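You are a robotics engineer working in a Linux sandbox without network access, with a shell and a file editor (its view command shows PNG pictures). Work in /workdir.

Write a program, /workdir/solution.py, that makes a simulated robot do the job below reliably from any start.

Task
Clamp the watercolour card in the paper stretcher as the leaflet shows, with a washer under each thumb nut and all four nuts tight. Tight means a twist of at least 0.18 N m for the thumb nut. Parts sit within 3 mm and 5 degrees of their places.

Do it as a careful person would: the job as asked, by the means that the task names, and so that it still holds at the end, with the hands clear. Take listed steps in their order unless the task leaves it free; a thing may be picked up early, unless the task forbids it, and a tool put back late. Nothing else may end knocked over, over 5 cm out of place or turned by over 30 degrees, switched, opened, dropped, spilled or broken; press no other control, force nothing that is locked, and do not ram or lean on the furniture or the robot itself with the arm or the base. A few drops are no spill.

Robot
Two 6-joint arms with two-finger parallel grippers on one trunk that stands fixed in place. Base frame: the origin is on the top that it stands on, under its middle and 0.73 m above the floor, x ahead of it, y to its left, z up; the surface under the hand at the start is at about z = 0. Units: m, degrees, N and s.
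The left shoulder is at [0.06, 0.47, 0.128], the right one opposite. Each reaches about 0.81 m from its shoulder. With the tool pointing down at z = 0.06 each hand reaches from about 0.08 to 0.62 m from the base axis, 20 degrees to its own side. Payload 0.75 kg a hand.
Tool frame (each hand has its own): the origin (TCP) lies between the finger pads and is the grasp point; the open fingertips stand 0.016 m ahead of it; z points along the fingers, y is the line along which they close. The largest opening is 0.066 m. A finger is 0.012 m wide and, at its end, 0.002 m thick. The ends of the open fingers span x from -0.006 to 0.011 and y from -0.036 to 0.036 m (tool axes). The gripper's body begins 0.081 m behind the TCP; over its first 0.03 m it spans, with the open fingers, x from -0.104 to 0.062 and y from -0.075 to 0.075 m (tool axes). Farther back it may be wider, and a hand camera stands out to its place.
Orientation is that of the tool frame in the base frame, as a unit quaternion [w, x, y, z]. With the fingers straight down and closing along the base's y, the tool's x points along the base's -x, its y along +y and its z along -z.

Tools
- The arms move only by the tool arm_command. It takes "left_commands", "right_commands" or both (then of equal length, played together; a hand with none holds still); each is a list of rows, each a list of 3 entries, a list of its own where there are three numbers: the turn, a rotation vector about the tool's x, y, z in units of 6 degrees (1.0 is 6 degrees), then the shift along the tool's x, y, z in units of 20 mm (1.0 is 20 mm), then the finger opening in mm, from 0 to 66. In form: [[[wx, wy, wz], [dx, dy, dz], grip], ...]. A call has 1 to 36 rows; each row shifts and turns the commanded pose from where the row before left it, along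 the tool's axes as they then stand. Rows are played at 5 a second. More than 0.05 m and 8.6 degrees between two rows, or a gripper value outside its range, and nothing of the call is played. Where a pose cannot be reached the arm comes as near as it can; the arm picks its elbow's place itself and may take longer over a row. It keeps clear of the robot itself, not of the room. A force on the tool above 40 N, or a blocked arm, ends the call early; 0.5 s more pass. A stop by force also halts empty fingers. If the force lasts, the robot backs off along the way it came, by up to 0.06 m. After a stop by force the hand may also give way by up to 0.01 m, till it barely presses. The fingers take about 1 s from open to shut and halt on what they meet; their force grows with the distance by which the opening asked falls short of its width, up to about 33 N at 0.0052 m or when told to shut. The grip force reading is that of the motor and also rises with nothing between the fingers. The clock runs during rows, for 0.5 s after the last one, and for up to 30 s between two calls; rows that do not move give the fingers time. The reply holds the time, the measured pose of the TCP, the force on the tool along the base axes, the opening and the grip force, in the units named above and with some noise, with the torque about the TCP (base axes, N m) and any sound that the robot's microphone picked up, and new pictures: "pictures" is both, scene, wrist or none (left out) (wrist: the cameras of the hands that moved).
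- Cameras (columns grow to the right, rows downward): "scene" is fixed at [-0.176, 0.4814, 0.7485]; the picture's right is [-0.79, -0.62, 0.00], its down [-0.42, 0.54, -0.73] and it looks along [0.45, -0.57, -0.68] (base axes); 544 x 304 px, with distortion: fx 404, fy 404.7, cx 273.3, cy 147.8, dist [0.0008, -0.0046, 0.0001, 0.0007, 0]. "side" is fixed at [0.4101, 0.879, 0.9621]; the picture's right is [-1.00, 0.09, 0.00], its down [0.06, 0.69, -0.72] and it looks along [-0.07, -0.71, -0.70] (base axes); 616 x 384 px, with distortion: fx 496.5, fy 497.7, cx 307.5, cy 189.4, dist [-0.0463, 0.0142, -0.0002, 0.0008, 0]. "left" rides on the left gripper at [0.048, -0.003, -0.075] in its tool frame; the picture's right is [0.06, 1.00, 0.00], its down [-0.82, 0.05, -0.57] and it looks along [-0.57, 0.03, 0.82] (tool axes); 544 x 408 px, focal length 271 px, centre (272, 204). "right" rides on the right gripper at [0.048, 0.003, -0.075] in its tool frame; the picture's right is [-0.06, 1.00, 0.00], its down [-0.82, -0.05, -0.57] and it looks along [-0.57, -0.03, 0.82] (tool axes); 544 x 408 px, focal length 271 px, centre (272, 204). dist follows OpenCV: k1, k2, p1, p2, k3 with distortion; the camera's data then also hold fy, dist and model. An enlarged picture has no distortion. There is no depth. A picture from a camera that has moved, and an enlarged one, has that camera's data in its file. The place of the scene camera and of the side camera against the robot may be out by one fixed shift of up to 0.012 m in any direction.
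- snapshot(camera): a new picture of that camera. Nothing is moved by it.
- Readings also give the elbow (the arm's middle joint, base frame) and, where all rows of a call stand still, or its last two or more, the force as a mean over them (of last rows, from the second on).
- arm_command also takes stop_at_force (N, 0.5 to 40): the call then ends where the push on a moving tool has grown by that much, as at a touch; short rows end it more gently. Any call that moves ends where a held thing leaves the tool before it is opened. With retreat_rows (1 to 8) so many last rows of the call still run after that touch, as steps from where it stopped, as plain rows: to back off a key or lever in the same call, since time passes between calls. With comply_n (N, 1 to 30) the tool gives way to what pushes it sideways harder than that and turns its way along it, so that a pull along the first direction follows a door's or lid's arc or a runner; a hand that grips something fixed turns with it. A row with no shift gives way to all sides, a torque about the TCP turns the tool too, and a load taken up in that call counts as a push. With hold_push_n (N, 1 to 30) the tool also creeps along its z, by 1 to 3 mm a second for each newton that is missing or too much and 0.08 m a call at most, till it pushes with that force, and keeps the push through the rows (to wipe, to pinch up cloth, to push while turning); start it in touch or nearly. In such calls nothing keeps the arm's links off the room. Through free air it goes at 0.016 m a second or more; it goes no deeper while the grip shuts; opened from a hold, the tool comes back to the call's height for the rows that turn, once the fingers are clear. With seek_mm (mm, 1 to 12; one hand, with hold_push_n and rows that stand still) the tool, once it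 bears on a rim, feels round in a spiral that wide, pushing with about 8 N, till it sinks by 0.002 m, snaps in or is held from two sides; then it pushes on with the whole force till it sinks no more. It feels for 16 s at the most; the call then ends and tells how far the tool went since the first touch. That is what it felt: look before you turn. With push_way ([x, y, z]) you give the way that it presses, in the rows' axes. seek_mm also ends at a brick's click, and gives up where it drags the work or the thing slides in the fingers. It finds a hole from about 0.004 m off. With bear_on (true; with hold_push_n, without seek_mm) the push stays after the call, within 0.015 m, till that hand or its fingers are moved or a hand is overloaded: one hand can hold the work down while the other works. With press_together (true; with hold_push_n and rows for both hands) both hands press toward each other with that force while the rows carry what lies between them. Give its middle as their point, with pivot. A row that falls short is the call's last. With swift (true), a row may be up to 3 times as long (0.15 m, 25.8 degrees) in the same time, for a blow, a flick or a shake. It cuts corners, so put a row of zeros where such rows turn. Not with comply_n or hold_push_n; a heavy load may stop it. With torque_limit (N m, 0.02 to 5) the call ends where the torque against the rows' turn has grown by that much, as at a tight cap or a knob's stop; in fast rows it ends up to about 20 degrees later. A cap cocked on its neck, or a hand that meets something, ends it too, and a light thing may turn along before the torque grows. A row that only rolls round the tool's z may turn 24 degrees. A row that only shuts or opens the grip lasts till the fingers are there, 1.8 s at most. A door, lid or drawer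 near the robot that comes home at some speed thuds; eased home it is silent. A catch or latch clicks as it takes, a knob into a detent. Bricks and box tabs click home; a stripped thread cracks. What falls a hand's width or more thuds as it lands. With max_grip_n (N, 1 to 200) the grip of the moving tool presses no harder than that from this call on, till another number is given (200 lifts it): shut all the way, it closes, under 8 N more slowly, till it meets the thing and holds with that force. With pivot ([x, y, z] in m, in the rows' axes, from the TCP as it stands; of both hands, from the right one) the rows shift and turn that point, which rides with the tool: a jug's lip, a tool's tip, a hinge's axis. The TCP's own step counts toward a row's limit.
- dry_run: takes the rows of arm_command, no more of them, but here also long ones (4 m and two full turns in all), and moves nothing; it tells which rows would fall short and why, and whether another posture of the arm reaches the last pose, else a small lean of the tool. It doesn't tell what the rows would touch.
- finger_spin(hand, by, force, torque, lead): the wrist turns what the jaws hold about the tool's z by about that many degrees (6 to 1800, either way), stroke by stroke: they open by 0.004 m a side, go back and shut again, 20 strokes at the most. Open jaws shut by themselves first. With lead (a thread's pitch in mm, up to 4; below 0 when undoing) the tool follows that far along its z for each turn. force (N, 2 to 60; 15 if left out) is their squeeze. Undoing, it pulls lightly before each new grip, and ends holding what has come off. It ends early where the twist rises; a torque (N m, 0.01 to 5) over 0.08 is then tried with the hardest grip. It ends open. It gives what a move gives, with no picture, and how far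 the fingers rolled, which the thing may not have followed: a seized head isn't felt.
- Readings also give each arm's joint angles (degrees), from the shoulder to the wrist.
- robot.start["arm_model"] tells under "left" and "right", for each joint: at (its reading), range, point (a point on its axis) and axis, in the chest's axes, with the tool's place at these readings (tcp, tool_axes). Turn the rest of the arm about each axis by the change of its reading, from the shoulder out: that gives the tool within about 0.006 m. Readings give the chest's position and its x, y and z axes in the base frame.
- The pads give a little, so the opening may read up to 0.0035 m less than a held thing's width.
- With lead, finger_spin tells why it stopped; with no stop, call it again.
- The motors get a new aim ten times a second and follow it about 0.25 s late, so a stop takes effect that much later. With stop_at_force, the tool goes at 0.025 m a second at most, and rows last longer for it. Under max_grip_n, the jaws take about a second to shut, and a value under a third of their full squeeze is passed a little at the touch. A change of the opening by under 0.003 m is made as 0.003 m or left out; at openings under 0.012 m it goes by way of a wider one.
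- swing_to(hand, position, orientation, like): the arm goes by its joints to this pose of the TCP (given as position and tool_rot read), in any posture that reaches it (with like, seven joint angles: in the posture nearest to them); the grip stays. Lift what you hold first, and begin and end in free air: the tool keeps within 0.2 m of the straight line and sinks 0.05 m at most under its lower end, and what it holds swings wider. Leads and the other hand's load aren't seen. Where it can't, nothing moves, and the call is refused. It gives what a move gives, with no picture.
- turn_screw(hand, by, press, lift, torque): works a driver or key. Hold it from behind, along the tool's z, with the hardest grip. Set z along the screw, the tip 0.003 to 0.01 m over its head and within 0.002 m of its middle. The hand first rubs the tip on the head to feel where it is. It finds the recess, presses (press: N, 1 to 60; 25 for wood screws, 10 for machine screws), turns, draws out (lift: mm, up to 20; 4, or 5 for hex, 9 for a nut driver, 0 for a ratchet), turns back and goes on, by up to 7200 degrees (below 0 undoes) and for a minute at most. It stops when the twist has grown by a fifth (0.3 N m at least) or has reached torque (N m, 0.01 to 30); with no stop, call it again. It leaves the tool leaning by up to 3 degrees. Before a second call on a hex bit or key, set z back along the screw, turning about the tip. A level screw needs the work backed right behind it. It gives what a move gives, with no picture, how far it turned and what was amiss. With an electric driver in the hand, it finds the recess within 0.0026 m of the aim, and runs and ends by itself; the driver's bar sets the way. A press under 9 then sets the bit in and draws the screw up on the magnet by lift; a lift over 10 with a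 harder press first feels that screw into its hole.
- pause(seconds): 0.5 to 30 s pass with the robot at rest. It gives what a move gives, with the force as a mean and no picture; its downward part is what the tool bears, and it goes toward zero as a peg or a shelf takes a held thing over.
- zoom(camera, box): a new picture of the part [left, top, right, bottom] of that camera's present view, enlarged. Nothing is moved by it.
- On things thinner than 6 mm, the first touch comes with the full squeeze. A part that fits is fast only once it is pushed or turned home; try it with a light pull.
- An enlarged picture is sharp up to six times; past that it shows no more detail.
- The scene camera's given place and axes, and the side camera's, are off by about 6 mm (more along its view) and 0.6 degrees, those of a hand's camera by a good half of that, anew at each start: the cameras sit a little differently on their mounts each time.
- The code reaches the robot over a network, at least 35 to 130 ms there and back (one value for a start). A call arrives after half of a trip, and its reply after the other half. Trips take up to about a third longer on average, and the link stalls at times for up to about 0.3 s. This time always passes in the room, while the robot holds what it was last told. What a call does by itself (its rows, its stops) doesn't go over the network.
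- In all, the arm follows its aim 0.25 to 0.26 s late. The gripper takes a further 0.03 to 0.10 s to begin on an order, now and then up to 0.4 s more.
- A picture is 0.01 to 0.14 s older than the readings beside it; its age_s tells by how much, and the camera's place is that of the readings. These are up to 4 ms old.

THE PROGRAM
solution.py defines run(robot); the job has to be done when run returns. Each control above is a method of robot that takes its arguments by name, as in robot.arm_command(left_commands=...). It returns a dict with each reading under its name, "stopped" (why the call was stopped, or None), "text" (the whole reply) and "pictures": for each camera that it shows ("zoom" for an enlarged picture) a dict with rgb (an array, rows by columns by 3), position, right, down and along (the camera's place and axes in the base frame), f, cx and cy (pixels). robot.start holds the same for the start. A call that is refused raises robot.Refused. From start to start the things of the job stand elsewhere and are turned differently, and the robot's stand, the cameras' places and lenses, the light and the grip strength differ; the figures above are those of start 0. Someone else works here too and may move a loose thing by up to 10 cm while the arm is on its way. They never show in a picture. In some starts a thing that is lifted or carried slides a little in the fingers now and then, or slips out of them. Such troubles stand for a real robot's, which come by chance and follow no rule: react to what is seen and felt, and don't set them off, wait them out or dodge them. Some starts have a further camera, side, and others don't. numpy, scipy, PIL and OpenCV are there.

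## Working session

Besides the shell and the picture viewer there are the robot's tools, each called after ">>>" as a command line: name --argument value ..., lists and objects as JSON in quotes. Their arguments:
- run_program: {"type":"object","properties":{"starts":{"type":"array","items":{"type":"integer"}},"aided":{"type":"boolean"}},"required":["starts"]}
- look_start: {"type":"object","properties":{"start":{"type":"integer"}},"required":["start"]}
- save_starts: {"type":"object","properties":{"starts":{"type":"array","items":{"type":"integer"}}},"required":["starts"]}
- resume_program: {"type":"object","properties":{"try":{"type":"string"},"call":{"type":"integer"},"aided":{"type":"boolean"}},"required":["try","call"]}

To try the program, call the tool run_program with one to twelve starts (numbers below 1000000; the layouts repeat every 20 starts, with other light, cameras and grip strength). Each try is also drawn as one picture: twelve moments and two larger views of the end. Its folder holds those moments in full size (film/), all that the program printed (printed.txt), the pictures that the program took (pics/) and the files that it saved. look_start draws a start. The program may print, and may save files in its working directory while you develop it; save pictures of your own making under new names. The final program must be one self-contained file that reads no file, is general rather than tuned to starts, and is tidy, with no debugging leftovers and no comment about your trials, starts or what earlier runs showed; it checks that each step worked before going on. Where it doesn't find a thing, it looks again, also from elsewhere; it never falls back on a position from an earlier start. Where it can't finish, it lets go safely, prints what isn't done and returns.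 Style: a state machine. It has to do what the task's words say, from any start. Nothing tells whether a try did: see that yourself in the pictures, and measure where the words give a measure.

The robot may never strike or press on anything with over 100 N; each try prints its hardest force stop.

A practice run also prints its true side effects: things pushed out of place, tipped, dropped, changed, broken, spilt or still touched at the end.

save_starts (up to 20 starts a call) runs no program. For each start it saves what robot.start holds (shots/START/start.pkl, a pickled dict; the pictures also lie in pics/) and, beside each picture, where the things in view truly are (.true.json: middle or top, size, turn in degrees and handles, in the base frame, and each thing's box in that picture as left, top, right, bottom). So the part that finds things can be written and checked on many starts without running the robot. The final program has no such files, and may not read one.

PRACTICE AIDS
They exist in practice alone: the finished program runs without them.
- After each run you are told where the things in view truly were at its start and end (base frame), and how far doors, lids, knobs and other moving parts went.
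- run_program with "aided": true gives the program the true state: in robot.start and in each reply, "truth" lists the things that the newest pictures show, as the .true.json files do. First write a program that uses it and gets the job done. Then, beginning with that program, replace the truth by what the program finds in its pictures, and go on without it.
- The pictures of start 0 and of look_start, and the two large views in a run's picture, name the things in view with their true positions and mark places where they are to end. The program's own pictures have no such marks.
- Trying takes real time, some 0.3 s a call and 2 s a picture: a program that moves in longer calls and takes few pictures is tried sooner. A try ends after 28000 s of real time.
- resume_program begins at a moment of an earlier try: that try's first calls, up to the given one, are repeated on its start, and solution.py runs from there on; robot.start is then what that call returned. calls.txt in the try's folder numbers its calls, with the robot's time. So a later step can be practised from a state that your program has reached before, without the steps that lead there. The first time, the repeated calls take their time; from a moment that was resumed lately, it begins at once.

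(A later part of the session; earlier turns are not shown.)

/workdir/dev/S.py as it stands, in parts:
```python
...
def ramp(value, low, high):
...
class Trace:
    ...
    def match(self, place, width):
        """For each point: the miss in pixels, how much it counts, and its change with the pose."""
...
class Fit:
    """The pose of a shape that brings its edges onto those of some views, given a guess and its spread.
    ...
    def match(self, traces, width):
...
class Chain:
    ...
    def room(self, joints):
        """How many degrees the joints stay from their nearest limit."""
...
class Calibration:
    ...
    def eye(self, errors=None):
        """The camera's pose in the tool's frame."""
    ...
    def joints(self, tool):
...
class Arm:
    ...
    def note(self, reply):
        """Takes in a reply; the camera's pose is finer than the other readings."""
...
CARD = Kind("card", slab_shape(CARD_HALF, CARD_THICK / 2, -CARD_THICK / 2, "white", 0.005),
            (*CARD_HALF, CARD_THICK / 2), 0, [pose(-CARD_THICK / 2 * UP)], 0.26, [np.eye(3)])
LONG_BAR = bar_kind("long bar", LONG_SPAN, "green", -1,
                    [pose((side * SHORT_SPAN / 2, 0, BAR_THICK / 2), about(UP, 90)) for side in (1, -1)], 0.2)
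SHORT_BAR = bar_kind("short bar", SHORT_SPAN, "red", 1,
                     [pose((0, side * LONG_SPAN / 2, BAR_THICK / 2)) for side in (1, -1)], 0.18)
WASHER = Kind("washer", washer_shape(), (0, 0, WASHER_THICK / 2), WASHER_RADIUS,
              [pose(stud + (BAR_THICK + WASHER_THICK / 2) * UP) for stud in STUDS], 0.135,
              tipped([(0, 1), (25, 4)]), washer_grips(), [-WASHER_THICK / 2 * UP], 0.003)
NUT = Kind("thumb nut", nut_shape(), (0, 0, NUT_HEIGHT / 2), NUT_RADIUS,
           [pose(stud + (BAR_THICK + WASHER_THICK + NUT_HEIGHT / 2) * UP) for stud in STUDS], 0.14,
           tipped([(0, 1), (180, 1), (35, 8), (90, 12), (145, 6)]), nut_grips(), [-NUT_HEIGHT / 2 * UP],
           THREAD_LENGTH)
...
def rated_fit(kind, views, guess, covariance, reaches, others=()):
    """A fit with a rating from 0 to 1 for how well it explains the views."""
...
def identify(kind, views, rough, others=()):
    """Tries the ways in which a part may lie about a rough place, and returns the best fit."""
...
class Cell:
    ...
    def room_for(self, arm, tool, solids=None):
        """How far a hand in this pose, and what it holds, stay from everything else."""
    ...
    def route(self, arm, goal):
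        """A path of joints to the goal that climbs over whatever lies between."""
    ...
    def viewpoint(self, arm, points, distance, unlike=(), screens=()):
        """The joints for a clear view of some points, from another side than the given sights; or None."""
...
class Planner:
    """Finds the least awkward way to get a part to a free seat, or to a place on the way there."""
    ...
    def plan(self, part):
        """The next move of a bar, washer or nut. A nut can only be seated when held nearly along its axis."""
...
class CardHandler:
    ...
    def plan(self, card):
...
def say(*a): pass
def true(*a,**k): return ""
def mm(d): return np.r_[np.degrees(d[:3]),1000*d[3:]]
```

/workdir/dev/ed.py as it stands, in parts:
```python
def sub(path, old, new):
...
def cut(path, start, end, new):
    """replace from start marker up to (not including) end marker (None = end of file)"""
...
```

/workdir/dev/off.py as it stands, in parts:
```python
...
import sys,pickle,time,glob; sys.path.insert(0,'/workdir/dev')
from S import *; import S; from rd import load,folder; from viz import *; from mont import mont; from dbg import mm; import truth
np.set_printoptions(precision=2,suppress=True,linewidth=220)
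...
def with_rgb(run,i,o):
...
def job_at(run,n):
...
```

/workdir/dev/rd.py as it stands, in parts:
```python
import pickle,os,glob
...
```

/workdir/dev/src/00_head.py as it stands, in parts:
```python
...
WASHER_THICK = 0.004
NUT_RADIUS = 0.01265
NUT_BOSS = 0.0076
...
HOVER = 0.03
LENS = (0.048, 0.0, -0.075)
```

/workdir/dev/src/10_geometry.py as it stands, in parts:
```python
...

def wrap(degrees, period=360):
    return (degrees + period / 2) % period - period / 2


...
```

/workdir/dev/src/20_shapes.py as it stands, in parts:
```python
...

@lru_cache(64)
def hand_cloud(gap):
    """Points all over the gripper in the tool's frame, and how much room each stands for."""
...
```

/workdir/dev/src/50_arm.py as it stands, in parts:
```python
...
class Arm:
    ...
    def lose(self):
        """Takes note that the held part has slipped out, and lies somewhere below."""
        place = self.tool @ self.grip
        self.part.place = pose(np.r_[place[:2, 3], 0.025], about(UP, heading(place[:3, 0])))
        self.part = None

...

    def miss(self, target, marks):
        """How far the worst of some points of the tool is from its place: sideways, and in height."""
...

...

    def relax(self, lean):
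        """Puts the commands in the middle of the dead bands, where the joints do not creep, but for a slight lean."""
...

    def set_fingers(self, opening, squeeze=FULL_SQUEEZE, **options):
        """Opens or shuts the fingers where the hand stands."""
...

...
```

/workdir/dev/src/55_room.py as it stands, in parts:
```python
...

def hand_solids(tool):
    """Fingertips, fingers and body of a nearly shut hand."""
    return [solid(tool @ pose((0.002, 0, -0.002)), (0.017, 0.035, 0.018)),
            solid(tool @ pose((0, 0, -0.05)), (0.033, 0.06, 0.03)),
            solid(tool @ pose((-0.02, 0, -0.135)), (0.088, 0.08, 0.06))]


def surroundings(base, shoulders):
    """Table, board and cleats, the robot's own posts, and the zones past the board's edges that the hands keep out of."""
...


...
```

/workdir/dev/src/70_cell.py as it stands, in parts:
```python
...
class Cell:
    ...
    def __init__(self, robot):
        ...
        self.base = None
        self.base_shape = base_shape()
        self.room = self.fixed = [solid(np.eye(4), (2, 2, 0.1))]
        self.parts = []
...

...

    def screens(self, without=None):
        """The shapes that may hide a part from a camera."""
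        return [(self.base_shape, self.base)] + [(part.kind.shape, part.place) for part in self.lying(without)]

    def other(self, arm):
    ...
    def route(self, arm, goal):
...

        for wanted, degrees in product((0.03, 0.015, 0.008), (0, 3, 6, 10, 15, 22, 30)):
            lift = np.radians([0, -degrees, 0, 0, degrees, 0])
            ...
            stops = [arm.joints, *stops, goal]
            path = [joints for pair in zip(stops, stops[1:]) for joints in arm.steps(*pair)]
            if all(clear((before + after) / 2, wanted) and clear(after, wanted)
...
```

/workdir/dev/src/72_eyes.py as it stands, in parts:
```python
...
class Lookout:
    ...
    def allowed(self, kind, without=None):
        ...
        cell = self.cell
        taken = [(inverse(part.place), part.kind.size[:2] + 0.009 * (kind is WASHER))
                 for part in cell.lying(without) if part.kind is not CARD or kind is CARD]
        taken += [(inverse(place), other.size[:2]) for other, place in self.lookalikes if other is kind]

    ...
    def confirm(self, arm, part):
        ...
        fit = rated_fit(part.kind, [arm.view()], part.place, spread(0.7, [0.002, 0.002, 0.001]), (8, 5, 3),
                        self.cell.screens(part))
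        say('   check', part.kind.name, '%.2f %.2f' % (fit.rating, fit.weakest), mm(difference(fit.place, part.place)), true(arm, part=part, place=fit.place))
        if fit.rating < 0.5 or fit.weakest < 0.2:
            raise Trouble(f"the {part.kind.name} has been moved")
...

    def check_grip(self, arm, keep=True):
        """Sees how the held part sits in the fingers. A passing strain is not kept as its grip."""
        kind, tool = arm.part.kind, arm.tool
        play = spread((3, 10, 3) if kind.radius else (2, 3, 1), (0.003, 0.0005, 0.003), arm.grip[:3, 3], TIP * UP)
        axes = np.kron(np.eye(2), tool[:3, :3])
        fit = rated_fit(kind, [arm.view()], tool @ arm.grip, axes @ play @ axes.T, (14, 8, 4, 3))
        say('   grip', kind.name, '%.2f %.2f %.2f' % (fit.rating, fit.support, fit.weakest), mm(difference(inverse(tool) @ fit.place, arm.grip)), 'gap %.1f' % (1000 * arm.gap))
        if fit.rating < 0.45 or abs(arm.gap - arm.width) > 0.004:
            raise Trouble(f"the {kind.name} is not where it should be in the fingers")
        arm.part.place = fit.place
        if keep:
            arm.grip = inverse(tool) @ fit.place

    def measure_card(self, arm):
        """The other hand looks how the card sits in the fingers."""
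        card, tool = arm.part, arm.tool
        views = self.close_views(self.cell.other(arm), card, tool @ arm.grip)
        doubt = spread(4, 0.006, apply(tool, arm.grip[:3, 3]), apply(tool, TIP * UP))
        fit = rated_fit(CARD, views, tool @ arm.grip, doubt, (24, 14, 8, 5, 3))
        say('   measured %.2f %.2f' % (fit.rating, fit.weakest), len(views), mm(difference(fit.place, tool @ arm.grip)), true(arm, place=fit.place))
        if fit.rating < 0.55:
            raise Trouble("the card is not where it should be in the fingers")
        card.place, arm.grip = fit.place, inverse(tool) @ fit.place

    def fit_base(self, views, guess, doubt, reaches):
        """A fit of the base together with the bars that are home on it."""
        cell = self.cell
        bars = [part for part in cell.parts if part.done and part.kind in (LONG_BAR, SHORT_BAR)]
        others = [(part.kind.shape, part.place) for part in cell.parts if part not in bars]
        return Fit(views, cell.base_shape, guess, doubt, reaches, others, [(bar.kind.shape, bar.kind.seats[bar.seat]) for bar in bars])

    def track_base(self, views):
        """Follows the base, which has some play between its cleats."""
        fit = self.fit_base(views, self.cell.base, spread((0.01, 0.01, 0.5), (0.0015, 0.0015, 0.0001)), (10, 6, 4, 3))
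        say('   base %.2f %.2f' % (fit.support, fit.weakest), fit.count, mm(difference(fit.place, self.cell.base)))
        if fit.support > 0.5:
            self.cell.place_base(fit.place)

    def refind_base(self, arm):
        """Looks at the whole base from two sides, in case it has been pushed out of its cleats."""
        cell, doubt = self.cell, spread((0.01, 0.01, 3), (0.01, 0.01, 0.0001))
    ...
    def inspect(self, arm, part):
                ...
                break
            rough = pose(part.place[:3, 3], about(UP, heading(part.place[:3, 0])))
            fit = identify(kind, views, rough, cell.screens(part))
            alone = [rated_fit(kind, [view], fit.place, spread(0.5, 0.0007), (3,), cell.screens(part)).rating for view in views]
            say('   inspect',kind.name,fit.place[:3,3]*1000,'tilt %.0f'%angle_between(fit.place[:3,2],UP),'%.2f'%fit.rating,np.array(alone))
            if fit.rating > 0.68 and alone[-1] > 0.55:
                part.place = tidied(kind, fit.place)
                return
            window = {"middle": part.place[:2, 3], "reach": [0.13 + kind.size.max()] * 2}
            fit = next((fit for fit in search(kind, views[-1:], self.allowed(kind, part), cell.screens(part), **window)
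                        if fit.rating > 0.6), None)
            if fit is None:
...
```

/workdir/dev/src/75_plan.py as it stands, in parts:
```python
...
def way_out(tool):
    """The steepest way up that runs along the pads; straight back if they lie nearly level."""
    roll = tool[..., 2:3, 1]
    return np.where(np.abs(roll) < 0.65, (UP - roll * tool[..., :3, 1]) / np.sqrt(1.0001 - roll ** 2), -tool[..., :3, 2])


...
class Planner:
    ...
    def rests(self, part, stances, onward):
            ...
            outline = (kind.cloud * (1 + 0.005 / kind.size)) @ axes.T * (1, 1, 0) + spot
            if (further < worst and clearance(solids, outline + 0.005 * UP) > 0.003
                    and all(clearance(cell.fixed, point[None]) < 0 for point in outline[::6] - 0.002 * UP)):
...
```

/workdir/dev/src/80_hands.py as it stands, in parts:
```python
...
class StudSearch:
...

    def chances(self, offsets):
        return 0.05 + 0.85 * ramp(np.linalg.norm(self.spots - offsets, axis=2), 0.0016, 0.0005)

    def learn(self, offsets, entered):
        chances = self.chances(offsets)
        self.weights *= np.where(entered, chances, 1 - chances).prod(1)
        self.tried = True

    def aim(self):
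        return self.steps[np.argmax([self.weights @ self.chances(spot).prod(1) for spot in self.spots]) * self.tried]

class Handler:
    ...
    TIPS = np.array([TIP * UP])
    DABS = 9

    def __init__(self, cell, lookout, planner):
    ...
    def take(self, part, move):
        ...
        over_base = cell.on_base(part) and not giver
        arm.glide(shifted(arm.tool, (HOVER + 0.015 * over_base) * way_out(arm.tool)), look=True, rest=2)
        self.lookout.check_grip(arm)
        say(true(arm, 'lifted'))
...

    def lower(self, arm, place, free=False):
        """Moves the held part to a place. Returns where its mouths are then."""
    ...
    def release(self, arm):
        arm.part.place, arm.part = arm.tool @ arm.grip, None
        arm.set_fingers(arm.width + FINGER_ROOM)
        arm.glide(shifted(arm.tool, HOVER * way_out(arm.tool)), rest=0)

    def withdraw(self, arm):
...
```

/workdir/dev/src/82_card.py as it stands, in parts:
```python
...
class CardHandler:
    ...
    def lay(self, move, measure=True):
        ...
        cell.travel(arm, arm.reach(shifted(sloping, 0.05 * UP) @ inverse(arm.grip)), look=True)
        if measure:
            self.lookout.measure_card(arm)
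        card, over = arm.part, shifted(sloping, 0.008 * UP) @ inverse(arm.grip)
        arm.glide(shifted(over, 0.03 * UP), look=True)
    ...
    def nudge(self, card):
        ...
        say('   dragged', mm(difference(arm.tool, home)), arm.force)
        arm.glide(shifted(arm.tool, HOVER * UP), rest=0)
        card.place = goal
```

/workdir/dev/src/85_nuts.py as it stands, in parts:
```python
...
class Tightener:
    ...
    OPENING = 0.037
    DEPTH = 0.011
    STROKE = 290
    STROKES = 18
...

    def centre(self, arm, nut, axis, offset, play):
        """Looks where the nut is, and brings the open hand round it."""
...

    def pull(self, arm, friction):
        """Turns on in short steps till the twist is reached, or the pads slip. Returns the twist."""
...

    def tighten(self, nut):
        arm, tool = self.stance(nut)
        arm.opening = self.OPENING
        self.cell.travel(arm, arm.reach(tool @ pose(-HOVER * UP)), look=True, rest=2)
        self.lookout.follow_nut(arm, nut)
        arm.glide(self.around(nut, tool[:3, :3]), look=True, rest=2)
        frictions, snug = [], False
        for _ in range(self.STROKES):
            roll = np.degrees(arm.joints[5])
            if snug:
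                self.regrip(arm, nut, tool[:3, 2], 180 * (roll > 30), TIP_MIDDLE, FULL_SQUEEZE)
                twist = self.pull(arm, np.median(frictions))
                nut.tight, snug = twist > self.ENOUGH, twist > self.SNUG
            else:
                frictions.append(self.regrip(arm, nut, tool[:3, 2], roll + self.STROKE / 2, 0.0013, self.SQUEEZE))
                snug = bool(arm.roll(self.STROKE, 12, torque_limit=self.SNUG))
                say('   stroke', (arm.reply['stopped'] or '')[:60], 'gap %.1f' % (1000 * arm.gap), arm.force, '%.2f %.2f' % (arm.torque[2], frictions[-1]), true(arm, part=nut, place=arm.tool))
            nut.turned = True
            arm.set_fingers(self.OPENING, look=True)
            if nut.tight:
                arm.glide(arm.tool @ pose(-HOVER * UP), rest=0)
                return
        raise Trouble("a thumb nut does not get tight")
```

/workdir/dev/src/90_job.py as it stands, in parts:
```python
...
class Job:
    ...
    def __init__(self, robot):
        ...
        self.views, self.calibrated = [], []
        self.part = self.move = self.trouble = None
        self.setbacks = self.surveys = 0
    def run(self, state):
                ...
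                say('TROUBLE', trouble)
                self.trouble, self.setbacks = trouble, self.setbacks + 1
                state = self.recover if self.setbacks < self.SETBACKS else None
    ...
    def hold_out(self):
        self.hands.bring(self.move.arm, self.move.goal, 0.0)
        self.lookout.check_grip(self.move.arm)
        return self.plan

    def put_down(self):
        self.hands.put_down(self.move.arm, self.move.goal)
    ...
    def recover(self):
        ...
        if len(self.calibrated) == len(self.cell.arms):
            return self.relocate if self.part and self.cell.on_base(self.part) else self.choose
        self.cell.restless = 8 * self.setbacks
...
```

```bash
cd /workdir/dev; cp -r src src_025; cat > e1.py <<'EOF'
from ed import *
sub('00_head.py','NUT_RADIUS = 0.01265','NUT_RADIUS = 0.01277')
sub('00_head.py','LENS = (0.048, 0.0, -0.075)\n','''LENS = (0.048, 0.0, -0.075)
HAND_BOXES = (((0.002, 0, -0.002), (0.017, 0.035, 0.018)), ((0, 0, -0.05), (0.033, 0.06, 0.03)),
              ((-0.02, 0, -0.135), (0.088, 0.08, 0.06)))
''')
sub('20_shapes.py','''@lru_cache(64)
def hand_cloud''','''def hand_shape():
    """Fingertips, fingers and body of a nearly shut hand, as far as they hide things."""
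    shape = Shape("black")
    for centre, half in HAND_BOXES:
        shape.box(centre, half)
    return shape


@lru_cache(64)
def hand_cloud''')
cut('55_room.py','def hand_solids(tool):','def surroundings','''def hand_solids(tool):
    return [solid(tool @ pose(centre), half) for centre, half in HAND_BOXES]


''')
# arm
cut('50_arm.py','    def relax(self, lean):','    def set_fingers','''    def relax(self, **options):
        """Puts the commands in the middle of the dead bands, where the joints do not creep."""
        self.way = np.zeros(6)
        self.play([self.joints + self.droop(self.joints)], **options)

''')
sub('50_arm.py','''    def miss(self, target, marks):''','''    def rise(self, shift, **options):
        """Draws the hand up and away. At the end of its reach, the shoulder alone lifts it."""
        if not self.anchored:
            self.anchor()
        goal = self.solve(shifted(self.tool, shift))
        if goal is None:
            goal = self.joints - 2 * np.linalg.norm(shift) * np.eye(6)[1]
        cause = self.follow(np.linspace(self.joints, goal, 4)[1:], **options)
        if cause:
            raise Trouble(f"the {self.name} arm was stopped: {cause}")

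    def miss(self, target, marks):''')
# cell
sub('70_cell.py','''        self.base_shape = base_shape()
''','''        self.base_shape, self.hand_shape = base_shape(), hand_shape()
''')
sub('70_cell.py','''    def screens(self, without=None):
        """The shapes that may hide a part from a camera."""
        return [(self.base_shape, self.base)] + [(part.kind.shape, part.place) for part in self.lying(without)]
''','''    def screens(self, without=None, viewer=None):
        """The shapes that may hide a part from a camera."""
        return ([(self.base_shape, self.base)] + [(part.kind.shape, part.place) for part in self.lying(without)]
                + self.busy_hands(viewer))

    def busy_hands(self, viewer=None):
        return [(self.hand_shape, arm.tool) for arm in self.arms if arm.part and arm is not viewer]
''')
# eyes
sub('72_eyes.py','''        taken = [(inverse(part.place), part.kind.size[:2] + 0.009 * (kind is WASHER))''','''        taken = [(inverse(levelled(part.place)), part.kind.size[:2] + 0.009 * (kind is WASHER))''')
sub('72_eyes.py','''        taken += [(inverse(place), other.size[:2])''','''        taken += [(inverse(levelled(place)), other.size[:2])''')
sub('72_eyes.py','''            rough = pose(part.place[:3, 3], about(UP, heading(part.place[:3, 0])))
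            fit = identify(kind, views, rough, cell.screens(part))
''','''            fit = identify(kind, views, levelled(part.place), cell.screens(part))
''')
sub('10_geometry.py','''def wrap(degrees, period=360):
    return (degrees + period / 2) % period - period / 2
''','''def levelled(matrix):
    """The pose without its tilt."""
    return pose(matrix[:3, 3], about(UP, heading(matrix[:3, 0])))
''')
sub('50_arm.py','''        place = self.tool @ self.grip
        self.part.place = pose(np.r_[place[:2, 3], 0.025], about(UP, heading(place[:3, 0])))
''','''        self.part.place = levelled(self.tool @ self.grip)
        self.part.place[2, 3] = 0.025
''')
sub('72_eyes.py','''                        self.cell.screens(part))
        say('   check',''','''                        self.cell.screens(part, arm))
        say('   check',''')
sub('72_eyes.py','if fit.rating < 0.5 or fit.weakest < 0.2:','if fit.rating < 0.5 or fit.weakest < (0.08 if part.kind is CARD else 0.2):')
cut('72_eyes.py','    def check_grip','    def track_base','''    def check_grip(self, arm, keep=True):
        """Sees how the held part sits in the fingers. A passing strain is not kept as its grip.

        This camera looks along a bar, so it is left to the other one to tell how far that has slid.
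        """
        kind, tool = arm.part.kind, arm.tool
        play = spread((3, 10, 3) if kind.radius else (2, 3, 1), (0.003, 0.0005, 0.003), arm.grip[:3, 3], TIP * UP)
        if not kind.radius:
            along = np.r_[0, 0, 0, arm.grip[:3, 0]] / 0.00003
            play = np.linalg.inv(np.linalg.inv(play) + np.outer(along, along))
        axes = np.kron(np.eye(2), tool[:3, :3])
        fit = rated_fit(kind, [arm.view()], tool @ arm.grip, axes @ play @ axes.T, (14, 8, 4, 3))
        say('   grip', kind.name, '%.2f %.2f %.2f' % (fit.rating, fit.support, fit.weakest), mm(difference(inverse(tool) @ fit.place, arm.grip)), 'gap %.1f' % (1000 * arm.gap))
        if fit.rating < 0.45 or abs(arm.gap - arm.width) > 0.004:
            raise Trouble(f"the {kind.name} is not where it should be in the fingers")
        arm.part.place = fit.place
        if keep:
            arm.grip = inverse(tool) @ fit.place

    def measure(self, arm):
        """The other hand looks where the held part and the base are. Returns whether it saw the part."""
        cell, part, helper = self.cell, arm.part, self.cell.other(arm)
        arm.relax(look=True)
        views = self.close_views(helper, part, arm.tool @ arm.grip)
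        arm.play([], look=True)
        part.place = arm.tool @ arm.grip
        doubt = spread(4, 0.006, part.place[:3, 3], apply(arm.tool, TIP * UP))
        fit = rated_fit(part.kind, views, part.place, doubt, (24, 14, 8, 5, 3), cell.screens(part))
        say('   measured %.2f %.2f' % (fit.rating, fit.weakest), len(views), mm(difference(fit.place, part.place)), true(arm, place=fit.place))
        if fit.rating > 0.55:
            part.place, arm.grip = fit.place, inverse(arm.tool) @ fit.place
            self.track_base(views)
        cell.park(helper)
        return fit.rating > 0.55

    def fit_base(self, views, guess, doubt, reaches, viewer=None):
        """A fit of the base together with the bars that are home on it."""
        cell = self.cell
        bars = [part for part in cell.parts if part.done and part.kind in (LONG_BAR, SHORT_BAR)]
        others = [(part.kind.shape, part.place) for part in cell.parts if part not in bars] + cell.busy_hands(viewer)
        return Fit(views, cell.base_shape, guess, doubt, reaches, others, [(bar.kind.shape, bar.kind.seats[bar.seat]) for bar in bars])

''')
sub('72_eyes.py','''    def track_base(self, views):''','''    def track_base(self, views, viewer=None):''')
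sub('72_eyes.py','''        fit = self.fit_base(views, self.cell.base, spread((0.01, 0.01, 0.5), (0.0015, 0.0015, 0.0001)), (10, 6, 4, 3))
''','''        doubt = spread((0.01, 0.01, 0.5), (0.0015, 0.0015, 0.0001))
        fit = self.fit_base(views, self.cell.base, doubt, (10, 6, 4, 3), viewer)
''')
sub('72_eyes.py','''                part.place = tidied(kind, fit.place)
                return
''','''                part.place = tidied(kind, fit.place)
                sunk = -clearance(cell.fixed[:2], apply(part.place, kind.cloud))
                part.place = shifted(part.place, np.clip(sunk, 0, 0.0015) * UP)
                return
''')
# plan
sub('75_plan.py','''    """The steepest way up that runs along the pads; straight back if they lie nearly level."""
    roll = tool[..., 2:3, 1]
    return np.where(np.abs(roll) < 0.65, (UP - roll * tool[..., :3, 1]) / np.sqrt(1.0001 - roll ** 2), -tool[..., :3, 2])
''','''    """The steepest way up that runs along the pads; straight back if they lie nearly level, or high in the air."""
    roll, height = tool[..., 2:3, 1], tool[..., 2:3, 3]
    upward = (UP - roll * tool[..., :3, 1]) / np.sqrt(1.0001 - roll ** 2)
    return np.where((np.abs(roll) < 0.65) & (height < 0.14), upward, -tool[..., :3, 2])
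''')
sub('75_plan.py','clearance(solids, outline + 0.005 * UP) > 0.003','clearance(solids, outline + 0.013 * UP) > 0.012')
# hands
cut('80_hands.py','    def chances','    def aim','''    def chances(self, offsets):
        return 0.04 + 0.86 * ramp(np.linalg.norm(self.spots - offsets[:, :2], axis=2), 0.0013, 0.0004)

    def learn(self, track, entered):
        """Takes in where the mouths were during a dab, and which of them went on."""
        chances = np.max([self.chances(offsets) for offsets in track], 0)
        self.weights *= np.where(entered, chances, 1 - chances).prod(1)
        self.tried = True

''')
sub('80_hands.py','    DABS = 9\n','    DABS = 15\n    DABS_PER_LOOK = 5\n')
sub('80_hands.py','''        arm.glide(shifted(arm.tool, (HOVER + 0.015 * over_base) * way_out(arm.tool)), look=True, rest=2)
''','''        arm.rise((HOVER + 0.015 * over_base) * way_out(arm.tool), look=True, rest=2)
''')
cut('80_hands.py','    def lower(self','    def put_down','''    def lower(self, arm, place, keep=False):
        """Moves the held part to a place. Returns where its mouths are then."""
        arm.glide(place @ inverse(arm.grip), stride=0.005, free=False, look=True)
        self.lookout.check_grip(arm, keep)
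        say('   lower', mm(difference(arm.part.place, place)), arm.force, true(arm, place=arm.part.place))
        return apply(arm.part.place, arm.part.kind.mouths)

    def take_aim(self, arm, spot):
        """Hovers over a spot of the base and looks. Returns where this hand's camera will see the part at that spot."""
        cell, part = self.cell, arm.part
        self.lower(arm, shifted(cell.base @ spot, 0.012 * UP), keep=True)
        if part.kind.radius or not self.lookout.measure(arm):
            self.lookout.track_base([arm.view()], arm)
            return cell.base @ spot
        measured = part.place
        self.lookout.check_grip(arm)
        return moved(cell.base @ spot, difference(part.place, measured) * (0, 0, 1, 1, 1, 0))

    def find_studs(self, arm, spot):
        """Dabs the held part down from the spot where its mouths are level with the studs' tips, till it goes on."""
        kind = arm.part.kind
        search = StudSearch(kind.mouths @ (self.cell.base @ spot)[:3, :3].T)
        for attempt in range(self.DABS):
            if attempt % self.DABS_PER_LOOK == 0:
                goal = self.take_aim(arm, spot)
                search.weights **= 0.5
            aim, tips = moved(goal, search.aim()), apply(goal, kind.mouths)
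            say('   dab', attempt, mm(search.aim()))
            self.lower(arm, shifted(aim, 0.006 * UP), keep=True)
            over = shifted(aim, 0.003 * UP) @ inverse(arm.grip)
            arm.glide(over, stride=0.005, look=True)
            arm.settle(over, apply(arm.grip, kind.mouths), 0.0005, 0.0012)
            say('   over', mm(difference(arm.tool, over)), arm.force)
            track = [apply(arm.tool @ arm.grip, kind.mouths) - tips]
            for depth, least in ((0.0035, 0.001), (0.0065, 0.0035)):
                track.append(self.lower(arm, shifted(aim, -depth * UP)) - tips)
                if track[-1][:, 2].max() > -least:
                    search.learn(track, track[-1][:, 2] < -least - 0.001)
                    break
            else:
                return aim
        raise Trouble(f"the {kind.name} does not go onto its stud")

    def thread_on(self, arm, seat):
        """Lowers the held part over its studs, as far as it slides. Long bars are left outward, to make room."""
        cell, kind = self.cell, arm.part.kind
        home = kind.seats[seat]
        rise = STUD_HEIGHT - apply(home, kind.mouths)[0, 2]
        twin = self.bring(arm, cell.base @ home, rise + 0.012)
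        self.lookout.check_grip(arm)
        goal = shifted(self.find_studs(arm, shifted(home @ twin, rise * UP)), (kind.drop - rise) * UP)
        outward = unit((goal[:3, 3] - cell.base[:3, 3]) * (1, 1, 0))
        with suppress(Trouble):
            if kind is SHORT_BAR:
                self.ease_in(arm, goal, outward)
            else:
                self.lower(arm, goal)
            if kind is LONG_BAR:
                self.lower(arm, shifted(goal, 0.0025 * outward + 0.001 * UP))
        if arm.part:
            self.release(arm)

    def ease_in(self, arm, goal, outward):
        """Lowers a short bar past the long bars' steps. Where it catches, it is levelled and leant another way."""
        floor = apply(goal, SHORT_BAR.mouths)[0, 2]
        for along, out in ((0, 0.0015), (0.002, 0.002), (-0.002, 0.002), (0, 0.0035), (0.0035, 0.003), (-0.0035, 0.003)):
            aim = shifted(goal, along * goal[:3, 0] + out * outward)
            for _ in range(2):
                self.lower(arm, shifted(aim, (BAR_THICK / 2 + 0.003) * UP), keep=True)
            if self.lower(arm, aim)[:, 2].max() < floor + 0.004:
                return

''')
sub('80_hands.py','            arm.glide(shifted(arm.tool, HOVER * UP), rest=0)\n','            arm.rise(HOVER * UP, rest=0)\n')
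sub('80_hands.py','''        arm.set_fingers(arm.width + FINGER_ROOM)
        arm.glide(shifted(arm.tool, HOVER * way_out(arm.tool)), rest=0)
''','''        arm.set_fingers(arm.width + FINGER_ROOM)
        arm.rise(HOVER * way_out(arm.tool), rest=0)
''')
sub('80_hands.py','''            arm.glide(shifted(arm.tool, HOVER * way_out(arm.tool)), rest=0)
''','''            arm.rise(HOVER * way_out(arm.tool), rest=0)
''')
# card
sub('82_card.py','''        if measure:
            self.lookout.measure_card(arm)
''','''        if measure and not self.lookout.measure(arm):
            raise Trouble("the card is not where it should be in the fingers")
''')
sub('82_card.py','''        card, over = arm.part, shifted(sloping''','''        card, over = arm.part, shifted(sloping''')
# nuts
cut('85_nuts.py','    def centre(self','    def pull(self','''    def grab(self, arm, nut, axis, offset, squeeze):
        """Brings the open hand down round the nut and shuts it; again, if the arm has settled elsewhere."""
        for _ in range(self.GRABS):
            self.lookout.follow_nut(arm, nut)
            tool = self.around(nut, swing(arm.tool[:3, 2], axis) @ arm.tool[:3, :3], offset)
            arm.settle(tool, np.array([self.DEPTH * UP]), 0.0011, 0.0025)
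            say('      centred', 1000 * apply(inverse(arm.tool), nut.place[:3, 3]), arm.force, arm.robot.n)
            arm.relax(rest=0)
            arm.set_fingers(0.0, squeeze)
            miss = apply(inverse(arm.tool), nut.place[:3, 3]) - (offset, 0, self.DEPTH)
            say('      shut', 1000 * miss, 'gap %.1f' % (1000 * arm.gap))
            if abs(arm.gap - 2 * NUT_RADIUS) < 0.004 and (np.abs(miss) < (0.0025, 0.004, 0.004)).all():
                return
            arm.set_fingers(self.OPENING, look=True)
        raise Trouble("the fingers missed a thumb nut")

    def wind_back(self, arm, degrees):
        """Turns the open hand back above the nut. Returns the joint's own friction."""
        if arm.roll(-degrees, 23.9, rest=2, look=True):
            raise Trouble("the fingers caught on something")
        return abs(arm.torque[2])

''')
cut('85_nuts.py','    def tighten(self',None,'''    def tighten(self, nut):
        arm, tool = self.stance(nut)
        arm.opening, axis = self.OPENING, tool[:3, 2]
        self.cell.travel(arm, arm.reach(tool @ pose(-HOVER * UP)), rest=0)
        frictions, snug = [], False
        for _ in range(self.STROKES):
            roll = np.degrees(arm.joints[5])
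            if snug:
                self.wind_back(arm, 45 * round((roll + 10) / 45))
                self.grab(arm, nut, axis, TIP_MIDDLE, FULL_SQUEEZE)
                twist = self.pull(arm, np.median(frictions))
                nut.tight, snug = twist > self.ENOUGH, twist > self.SNUG
            else:
                frictions.append(self.wind_back(arm, roll + self.STROKE / 2))
                self.grab(arm, nut, axis, 0.0013, self.SQUEEZE)
                snug = bool(arm.roll(self.STROKE, 12, torque_limit=self.SNUG))
                say('   stroke', (arm.reply['stopped'] or '')[:60], 'gap %.1f' % (1000 * arm.gap), arm.force, '%.2f %.2f' % (arm.torque[2], frictions[-1]), true(arm, part=nut, place=arm.tool))
            nut.turned = True
            arm.set_fingers(self.OPENING)
            arm.rise(-(HOVER if nut.tight else self.CLEAR) * axis, rest=0)
            if nut.tight:
                return
        raise Trouble("a thumb nut does not get tight")


''')
sub('85_nuts.py','    DEPTH = 0.011\n','    DEPTH = 0.0115\n    CLEAR = 0.016\n    GRABS = 5\n')
# job
sub('90_job.py','''        self.hands.bring(self.move.arm, self.move.goal, 0.0)
        self.lookout.check_grip(self.move.arm)
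''','''        arm = self.move.arm
        self.cell.travel(arm, arm.reach(self.move.goal @ inverse(arm.grip)), look=True, rest=2)
        arm.relax(look=True)
        self.lookout.check_grip(arm)
''')
sub('90_job.py','self.part = self.move = self.trouble = None','self.part = self.move = self.trouble = self.failed = None')
sub('90_job.py','self.trouble, self.setbacks = trouble, self.setbacks + 1','self.trouble, self.failed, self.setbacks = trouble, state, self.setbacks + 1')
sub('90_job.py','return self.relocate if self.part and self.cell.on_base(self.part) else self.choose','return self.relocate if self.failed in (self.seat, self.verify, self.nudge, self.tighten) else self.choose')
EOF
python3 e1.py; grep -n "wrap(" src/*.py | cut -c1-140; python3 build.py --lib; python3 -c "import S"
```

```text
(no output)
```

```bash
cd /workdir/dev; cat >> dbg.py <<'EOF'
def wrap(degrees, period=360): return (degrees + period / 2) % period - period / 2
EOF
sed -i 's/from dbg import mm;/from dbg import mm,wrap;/' off.py
grep -n "TROUBLE" ../runs/025_start13/out.txt; grep -n -B6 "no free way" ../runs/025_start13/out.txt | cut -c1-160
cat > t_route.py <<'EOF'
from off import *
cell=job_at('025_start9',805)
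nut=min([p for p in cell.parts if p.kind is NUT],key=lambda p:np.linalg.norm(p.place[:3,3]-(.177,-.05,.012)))
pl=Planner(cell);t=time.time();m=pl.plan(nut);print(time.time()-t,m.arm.name,m.cost,m.grip.place)
arm=m.arm;arm.opening=m.grip.width+FINGER_ROOM;arm.gap=.066
tool=nut.place@m.twin@inverse(m.grip.place);tool=shifted(tool,HOVER*way_out(tool));goal=arm.reach(tool)
print(tool,np.degrees(goal),np.degrees(arm.joints),cell.room_for(arm,tool))
for d in (0,10,30):
    lift=np.radians([0,-d,0,0,d,0]);stops=[arm.joints]+[np.clip(j+lift,*arm.chain.limits.T) for j in (arm.joints,goal)]+[goal]
    path=[j for pr in zip(stops,stops[1:]) for j in arm.steps(*pr)]
    print(d,np.array([1000*cell.room_for(arm,arm.calibration.tool(j)) for j in path]).round())
    print('  z',np.array([1000*arm.calibration.tool(j)[2,3] for j in path]).round())
EOF
python3 t_route.py
```

```text
177:TROUBLE the short bar is not all the way down
244:TROUBLE the short bar is not all the way down
463:TROUBLE neither hand can get at the washer
469:TROUBLE neither hand can get at the washer
478:TROUBLE the washer has been moved
840:TROUBLE there is no free way for the left arm
844:TROUBLE there is no free way for the left arm
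848:TROUBLE there is no free way for the left arm
864:TROUBLE the left arm was stopped on its way
834-   pull [0.   0.14 0.23 0.29 0.33] friction 0.06 [-0.7  -0.3   0.09] gap 23.4     TRUE err [-0.2 -2.7 12.3]  tilt 180/0 [0.441, 0.056, 0.064] #775
835-[777 t=1739 r=1329 c=136] VERIFY 
836-   base 0.67 0.59 336 [-0.    0.    1.19  0.1   1.61 -0.18]
837-   seated? 0.88 0.83 2 [-0.06 -1.37  0.   -0.68 -0.74 -0.78]     TRUE err [-0.5  0.4 -0.9]  tilt 1/0 [0.441, 0.056, 0.064] #779
838-[779 t=1746 r=1333 c=137] CHOOSE 
839-[779 t=1746 r=1333 c=137] INSPECT thumb nut [197. 313.   9.]
840:TROUBLE there is no free way for the left arm
841-[780 t=1752 r=1336 c=137] RECOVER 
842-[781 t=1754 r=1336 c=137] CHOOSE 
843-[781 t=1754 r=1336 c=137] INSPECT thumb nut [197. 313.   9.]
844:TROUBLE there is no free way for the left arm
845-[782 t=1755 r=1337 c=138] RECOVER 
846-[783 t=1756 r=1338 c=138] CHOOSE 
847-[783 t=1756 r=1338 c=138] INSPECT thumb nut [197. 313.   9.]
848:TROUBLE there is no free way for the left arm
8.307002067565918 right 54.27814564714887 [[ 0.17  0.    0.98  0.  ]
 [ 0.    1.    0.    0.  ]
 [-0.98  0.    0.17  0.01]
 [ 0.    0.    0.    1.  ]]
[[-0.98  0.04 -0.18  0.18]
 [ 0.04  1.    0.01 -0.05]
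 [ 0.18  0.   -0.98  0.05]
 [ 0.    0.    0.    1.  ]] [69.41 36.25 79.38  7.13 68.99 64.55] [  9.71 -10.54  97.98  -0.26  92.37   9.7 ] 0.025052422629416676
0 [111. 111. 113. 116. 120. 124. 130. 119. 106.  96.  79.  63.  52.  52.  40.  31.  36.  31.  25.  25.]
  z [245. 239. 232. 225. 218. 209. 200. 191. 181. 170. 159. 147. 135. 122. 109.  95.  80.  65.  50.  50.]
10 [104.  91.  77.  86.  95. 104. 113. 120. 122. 124. 128. 133. 138. 126. 114. 105. 102. 104.  94.  74.  55.  60.  42.  25.]
  z [258. 271. 282. 279. 275. 270. 265. 259. 253. 246. 238. 229. 220. 211. 201. 190. 178. 166. 154. 141. 127. 102.  76.  50.]
30 [104.  91.  77.  66.  61.  63.  70.  75.  79.  80.  82.  82.  82.  82.  82.  84.  88.  94. 101. 110. 119. 129. 139. 119.  98.  76.  53.  47.  43.  43.  45.  49.  55.  60.  42.  25.]
  z [258. 271. 282. 293. 302. 309. 316. 321. 325. 326. 328. 328. 328. 328. 327. 325. 322. 319. 315. 311. 306. 300. 293. 286. 278. 270. 261. 241. 220. 198. 175. 152. 127. 102.  76.  50.]
```

```bash
cd /workdir/dev; cat > t_route.py <<'EOF'
from off import *
def show(cell,arm,goal):
    print('from',np.degrees(arm.joints),'to',np.degrees(goal),'rooms',cell.room_for(arm,arm.tool),cell.room_for(arm,arm.calibration.tool(goal)),arm.tool[:3,3],arm.calibration.tool(goal)[:3,3])
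    try: print('route',len(cell.route(arm,goal)))
    except Trouble as e: print(e)
    for d in (0,10,30):
        lift=np.radians([0,-d,0,0,d,0]);stops=[arm.joints]+[np.clip(j+lift,*arm.chain.limits.T) for j in (arm.joints,goal)]+[goal]
        path=[j for pr in zip(stops,stops[1:]) for j in arm.steps(*pr)]
        print(d,np.array([1000*cell.room_for(arm,arm.calibration.tool(j)) for j in path]).round().astype(int))
cell=job_at('025_start9',805);L=load('025_start9')
for a in cell.arms: a.note(with_rgb('025_start9',808,L[808][2]))
nut=min([p for p in cell.parts if p.kind is NUT],key=lambda p:np.linalg.norm(p.place[:3,3]-(.177,-.05,.012)))
pl=Planner(cell);m=pl.plan(nut)
arm=m.arm;arm.opening=m.grip.width+FINGER_ROOM
tool=nut.place@m.twin@inverse(m.grip.place);tool=shifted(tool,HOVER*way_out(tool));show(cell,arm,arm.reach(tool))
cell=job_at('025_start13',779);L=load('025_start13')
for a in cell.arms: a.note(with_rgb('025_start13',780,L[780][2]))
nut=min([p for p in cell.parts if p.kind is NUT],key=lambda p:np.linalg.norm(p.place[:3,3]-(.197,.313,.009)))
arm=cell.left;pts=apply(nut.place,NUT.cloud)
j=cell.viewpoint(arm,pts,NUT.distance,[pts.mean(0)-arm.view().camera[:3,3]],cell.screens(nut));show(cell,arm,j)
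EOF
python3 t_route.py
```

```text
from [ 70.48  14.55 114.93  19.86  18.25 -32.16] to [69.41 36.25 79.38  7.13 68.99 64.55] rooms 0.04004524055240436 0.02505231916418245 [ 0.17 -0.07  0.07] [ 0.18 -0.05  0.05]
route 16
0 [40 34 28 23 19 17 14 13 13 14 15 18 21 23 25 25]
10 [38 34 31 39 47 51 52 51 48 42 35 30 29 31 36 44 55 60 42 25]
30 [38 34 31 29 29 32 37 44 54 48 46 47 52 61 68 72 75 74 72 65 58 54 53 47 43 43 45 49 55 60 42 25]
from [ -63.29   -4.41  129.23   12.9    64.77 -126.38] to [-47.45 -20.31 141.31  -5.36  45.13  19.21] rooms 0.024226648265454724 0.01982289306504125 [0.2  0.31 0.07] [0.2  0.31 0.07]
there is no free way for the left arm
0 [24 31 36 38 37 34 29 22 15 10  6  4  4  7 11 17 23 20 19 21 23 20 20]
10 [ 17   8   0   6  10  11  11   8   3  -3 -11 -17 -21 -23 -22 -18 -13  -6  -1   1   2   1  -1  -6   3  12  20]
30 [ 17   8   0  -9 -14 -16 -20 -25 -31 -33 -34 -35 -37 -40 -42 -43 -42 -40 -40 -41 -35 -35 -31 -30 -33 -35 -36 -38 -41 -43 -47 -37 -29 -24 -15  -6   3  12  20]
```

```bash
cd /workdir/dev; cat > e2.py <<'EOF'
from ed import *
cut('70_cell.py','        for wanted, degrees in product((0.03, 0.015, 0.008)','            path = [joints','''        lifts = [np.radians(degrees) * np.array(way) for degrees in (0, 3, 6, 10, 15, 22, 30)
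                 for way in ((0, -1, 0, 0, 1, 0), (0, 0.2, -1.4, 0, 1.2, 0))][1:]
        detours = np.radians(self.chance.normal((0, -4, -8, 0, 12, 0), (8, 8, 12, 8, 12, 20), (200, 2, 6)))
        for wanted, lift in [*product((0.03, 0.015, 0.008), lifts), *product([0.008], detours)]:
            stops = np.clip(np.array([arm.joints, goal]) + lift, *arm.chain.limits.T) if lift.any() else []
            stops = [arm.joints, *stops, goal]
''')
EOF
python3 e2.py; python3 build.py --lib; time python3 t_route.py | grep -v "^[013]"; sed -n '/def route/,/def travel/p' src/70_cell.py
```

```text
from [ 70.48  14.55 114.93  19.86  18.25 -32.16] to [69.41 36.25 79.38  7.13 68.99 64.55] rooms 0.04004524055240436 0.02505231916418245 [ 0.17 -0.07  0.07] [ 0.18 -0.05  0.05]
route 16
from [ -63.29   -4.41  129.23   12.9    64.77 -126.38] to [-47.45 -20.31 141.31  -5.36  45.13  19.21] rooms 0.024226648265454724 0.01982289306504125 [0.2  0.31 0.07] [0.2  0.31 0.07]
route 29
    def route(self, arm, goal):
        """A path of joints to the goal that climbs over whatever lies between."""
        solids = self.obstacles(arm)
        ends = [arm.tool, arm.calibration.tool(goal)]
        rooms = np.array([self.room_for(arm, end, solids) - 0.002 for end in ends])

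        def clear(joints, wanted):
            tool = arm.calibration.tool(joints)
            away = np.array([np.linalg.norm(difference(tool, end) * (0.1, 0.1, 0.1, 1, 1, 1)) for end in ends])
            return self.room_for(arm, tool, solids) >= min(wanted, *(rooms + 10 * (wanted - 0.008) * away))

        lifts = [np.radians(degrees) * np.array(way) for degrees in (0, 3, 6, 10, 15, 22, 30)
                 for way in ((0, -1, 0, 0, 1, 0), (0, 0.2, -1.4, 0, 1.2, 0))][1:]
        detours = np.radians(self.chance.normal((0, -4, -8, 0, 12, 0), (8, 8, 12, 8, 12, 20), (200, 2, 6)))
        for wanted, lift in [*product((0.03, 0.015, 0.008), lifts), *product([0.008], detours)]:
            stops = np.clip(np.array([arm.joints, goal]) + lift, *arm.chain.limits.T) if lift.any() else []
            stops = [arm.joints, *stops, goal]
            path = [joints for pair in zip(stops, stops[1:]) for joints in arm.steps(*pair)]
            if all(clear((before + after) / 2, wanted) and clear(after, wanted)
                   for before, after in zip([arm.joints] + path, path)):
                return path
        raise Trouble(f"there is no free way for the {arm.name} arm")

    def travel(self, arm, goal, **options):
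real	0m10.340s
user	0m9.862s
sys	0m0.545s
```

```bash
cd /workdir/dev; for k in 0 1 4 9 11 12 13 15; do echo "== $k"; awk '/INSPECT/{a=$0;n=0} /^   inspect/{n++; if(n==2) print a " -> " $0} /TROUBLE/{print}' ../runs/025_start$k/out.txt | cut -c1-170 | uniq | head -14; done
```

```text
== 0
TROUBLE the right arm was stopped: stopped in row 4 (right hand): the held thing left the tool; the commanded pose is now the measured one
TROUBLE neither hand can get at the washer
[312 t=679 r=520 c=74] INSPECT washer [306. 303.  20.] ->    inspect washer [304.63 303.19  22.11] tilt 1 0.74 [0.84 0.81]
[637 t=1463 r=1149 c=106] INSPECT thumb nut [190. 145.  10.] ->    inspect thumb nut [191.33 144.83  11.19] tilt 49 0.71 [0.59 0.93]
== 1
TROUBLE the card has been moved
TROUBLE the right arm was stopped: stopped in row 4 (right hand): the held thing left the tool; the commanded pose is now the measured one
== 4
TROUBLE the long bar does not go onto its stud
TROUBLE the long bar has been moved
TROUBLE the long bar does not go onto its stud
[303 t=590 r=460 c=63] INSPECT long bar [ 227. -125.   20.] ->    inspect long bar [ 237.76 -181.29   20.76] tilt 1 0.94 [0.93 0.97]
TROUBLE neither hand can get at the long bar
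== 9
TROUBLE the right arm was stopped on its way
[136 t=340 r=292 c=51] INSPECT long bar [ 362. -322.   25.] ->    inspect long bar [ 338.66 -360.67   20.56] tilt 1 0.95 [0.93 0.97]
TROUBLE the long bar does not go onto its stud
TROUBLE the short bar does not go onto its stud
TROUBLE the short bar is not all the way down
TROUBLE there is no free way for the right arm
TROUBLE the fingers missed a thumb nut
TROUBLE the left arm was stopped: stopped in row 2 (left hand): the arm was blocked (hand on something outside); the commanded pose is now the measured one
TROUBLE the left arm cannot reach that far
== 11
TROUBLE the card has been moved
TROUBLE the long bar cannot be put there as it is held
== 12
TROUBLE the long bar does not go onto its stud
== 13
TROUBLE the short bar is not all the way down
TROUBLE neither hand can get at the washer
TROUBLE the washer has been moved
[417 t=934 r=661 c=88] INSPECT washer [241.   4.  14.] ->    inspect washer [249.37  32.75  13.41] tilt 1 0.86 [0.76 0.95]
TROUBLE there is no free way for the left arm
TROUBLE the left arm was stopped on its way
[794 t=1781 r=1351 c=139] INSPECT thumb nut [232. 225.  25.] ->    inspect thumb nut [218.46 272.43  19.79] tilt 1 0.88 [0.88 0.91]
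== 15
TROUBLE the card has been moved
TROUBLE the long bar does not go onto its stud
TROUBLE the left arm cannot reach that far
[1049 t=2030 r=1537 c=146] INSPECT thumb nut [254. 234.  27.] ->    inspect thumb nut [257.78 233.29  20.13] tilt 24 0.62 [0.47 0.78]
```

```bash
cd /workdir/dev; grep -n -B7 -A3 "cannot reach" ../runs/025_start15/out.txt | cut -c1-170; grep -n -B4 -A6 "neither" ../runs/025_start0/out.txt | cut -c1-170
```

```text
671-   lower [ 0.1   0.13  0.01  0.06  1.18 -0.54] [-5.4  7.1 -1.3]     TRUE err [ 0.1  0.2 -0.3]  tilt 0/1 [0.442, 0.058, 0.077] #676
672-   over [-0.02 -0.18 -0.03  0.53 -0.01 -1.56] [ 0.7 -2.1  2.3]
673-   grip washer 0.93 0.93 0.85 [ 0.08  0.04  0.07  0.    0.04 -0.  ] gap 19.1
674-   lower [-0.42 -0.07  0.09  0.99 -0.79  3.02] [-0.2  0.6  2.5]     TRUE err [ 0.   0.3 -0.2]  tilt 0/1 [0.443, 0.056, 0.071] #684
675-   dab 8 [-0.   -0.   -0.45 -1.03  1.51 -0.  ]
676-   grip washer 0.73 0.73 0.65 [ -0.15 -17.39  -0.1   -0.83  -0.04   2.85] gap 19.1
677-   lower [-12.01 -11.98   0.35   0.07  -0.46  -5.43] [ 0.4  0.2 -3.3]     TRUE err [ 0.5 -1.5 -3.2]  tilt 17/1 [0.441, 0.058, 0.075] #685
678:TROUBLE the left arm cannot reach that far
679-[685 t=1241 r=928 c=104] RECOVER 
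680-   grip washer 0.73 0.73 0.56 [ 0.52  5.46  0.15  1.66  0.04 -2.71] gap 19.1
681-   put down TRUE err [-0.3  0.5 -0.2]  tilt 0/12 [0.407, 0.122, 0.018] #691
341-   put down TRUE err [-0.7  0.3 -3. ]  tilt 1/23 [0.224, 0.021, 0.027] #307
342-[309 t=668 r=514 c=72] INSPECT washer [229.  18.  24.]
343-   inspect washer [226.83  17.07  13.31] tilt 2 0.85 [0.9 0.9]
344-[311 t=677 r=518 c=73] PLAN 
345:TROUBLE neither hand can get at the washer
346-[311 t=677 r=519 c=74] RECOVER 
347-[312 t=679 r=520 c=74] CHOOSE 
348-[312 t=679 r=520 c=74] INSPECT washer [306. 303.  20.]
349-   inspect washer [304.68 303.48  21.8 ] tilt 2 0.67 [0.82 0.84]
350-   inspect washer [304.63 303.19  22.11] tilt 1 0.74 [0.84 0.81]
351-[316 t=694 r=529 c=76] PLAN 
```

```bash
cd /workdir/dev; cat > t_moves.py <<'EOF'
"""t_moves.py run: per seating: kind, arm, pitch, goal, elbow at the dabs, dabs"""
import sys,re,glob; sys.path.insert(0,'/workdir/dev')
from rd import load
for d in sorted(glob.glob(f'/workdir/runs/{sys.argv[1]}_start*')):
    run=d.split('/')[-1];txt=open(d+'/out.txt').read().split('\n');L=None;cur=None;out=[]
    n0=int(re.match(r'\[(\d+)',[l for l in txt if l.startswith('[')][0]).group(1))
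    for l in txt:
        if 'INSPECT' in l: kind=re.search(r'INSPECT (\D+) \[',l).group(1)
        if l.startswith('   move'):
            m=re.search(r'move (\w+) cost (\S+) seat (\S+) pitch (\d+).*\[(.*)\]$',l);cur=dict(kind=kind,arm=m[1],seat=m[3],pitch=m[4],goal=[round(float(v)) for v in m[5].split()[:2]],dabs=0,el=0,tr='');out.append(cur)
        if cur and l.startswith('   dab'): cur['dabs']+=1
        if cur and l.startswith('   lower') and '#' in l and not cur['el']:
            L=L or load(run);cur['el']=round(L[int(l.split('#')[-1])-n0][2][cur['arm']+'_joint angles'][3]-11.3)
        if cur and l.startswith('TROUBLE'): cur['tr']+='!'
    print(run,' '.join(f"{c['kind'][0]}{c['arm'][0].upper()}p{c['pitch']}e{c['el']}:{c['dabs']}{c['tr']}" for c in out if c['kind']!='card'))
EOF
python3 t_moves.py 025
```

```text
025_start0 lRp0e0:0! lRp0e50:7 lRp10e44:3 sRp0e84:3 sRp20e24:3 wLp0e90:1 wLp4e27:4 wLp0e0:0! wLp0e0:0 wRp0e87:3 wRp0e48:1 tRp5e92:1 tLp10e82:2 tRp0e65:2 tLp40e0:0 tLp10e50:6
025_start1 lRp0e83:2 lRp0e45:2 sRp0e92:1 sRp10e0:0! sRp10e42:3
025_start11 lRp180e0:0! lRp0e84:2 lRp180e0:0! lRp180e0:0! lRp180e0:0! lRp180e0:0! lRp180e0:0! lRp180e0:0! lRp180e0:0! lRp180e0:0!
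025_start12 lRp0e58:9! lRp0e58:9! lRp0e58:9! lRp0e58:9! lRp10e70:9! lRp0e58:9! lRp10e70:9! lRp0e58:9! lRp10e71:9! lRp0e58:9! lRp0e58:9! lRp0e66:9! lRp0e58:9! lRp0e65:9! lRp0e57:9! lRp0e58:9! lRp10e70:9! lRp20e79:9!
025_start13 lRp0e71:1 lRp10e45:3 sRp0e85:1! sRp0e85:3! sRp0e86:1 sRp20e26:8 wLp0e56:1 wLp8e46:1 wLp0e0:0 wRp0e67:1 wLp0e0:0!! wRp4e0:0! wRp8e83:1 tRp105e0:0 tRp45e0:0 tRp0e67:1 tLp0e70:7 tLp10e48:6!!! tLp10e0:0! tLp5e0:0 tRp5e102:1
025_start15 lRp0e72:9! lRp0e72:9! lRp0e72:9! lRp0e72:9! lRp0e71:9! lRp0e71:1 lRp0e26:1 sRp0e83:5 sRp20e26:4 wLp0e50:1 wLp8e44:9! wLp8e46:2 wLp0e0:0 wRp0e63:1 wLp4e0:0 wRp0e96:1 tLp10e58:5 tLp10e48:5 tLp150e0:0 tLp40e0:0 tRp5e59:1 tLp10e0:0 tRp0e96:1
025_start4 lRp0e94:9! lRp0e94:9! lRp0e0:0! lRp0e94:9!! lRp0e90:1!!!!!!
025_start9 lRp0e82:7 lRp0e0:0! lRp0e46:9! lRp0e46:4 sRp0e91:1 sRp10e41:9! sRp10e42:2! sLp0e41:1! sLp10e50:1! sLp10e51:2! sLp10e45:1 wLp0e42:1 wLp16e43:4 wLp0e0:0 wRp8e81:1 wLp0e0:0 wRp8e111:2 tLp105e0:0 tLp45e0:0 tLp5e63:2 tRp105e0:0! tLp10e33:1!!!!!!!!!!!!!!!!!!!!!!
```

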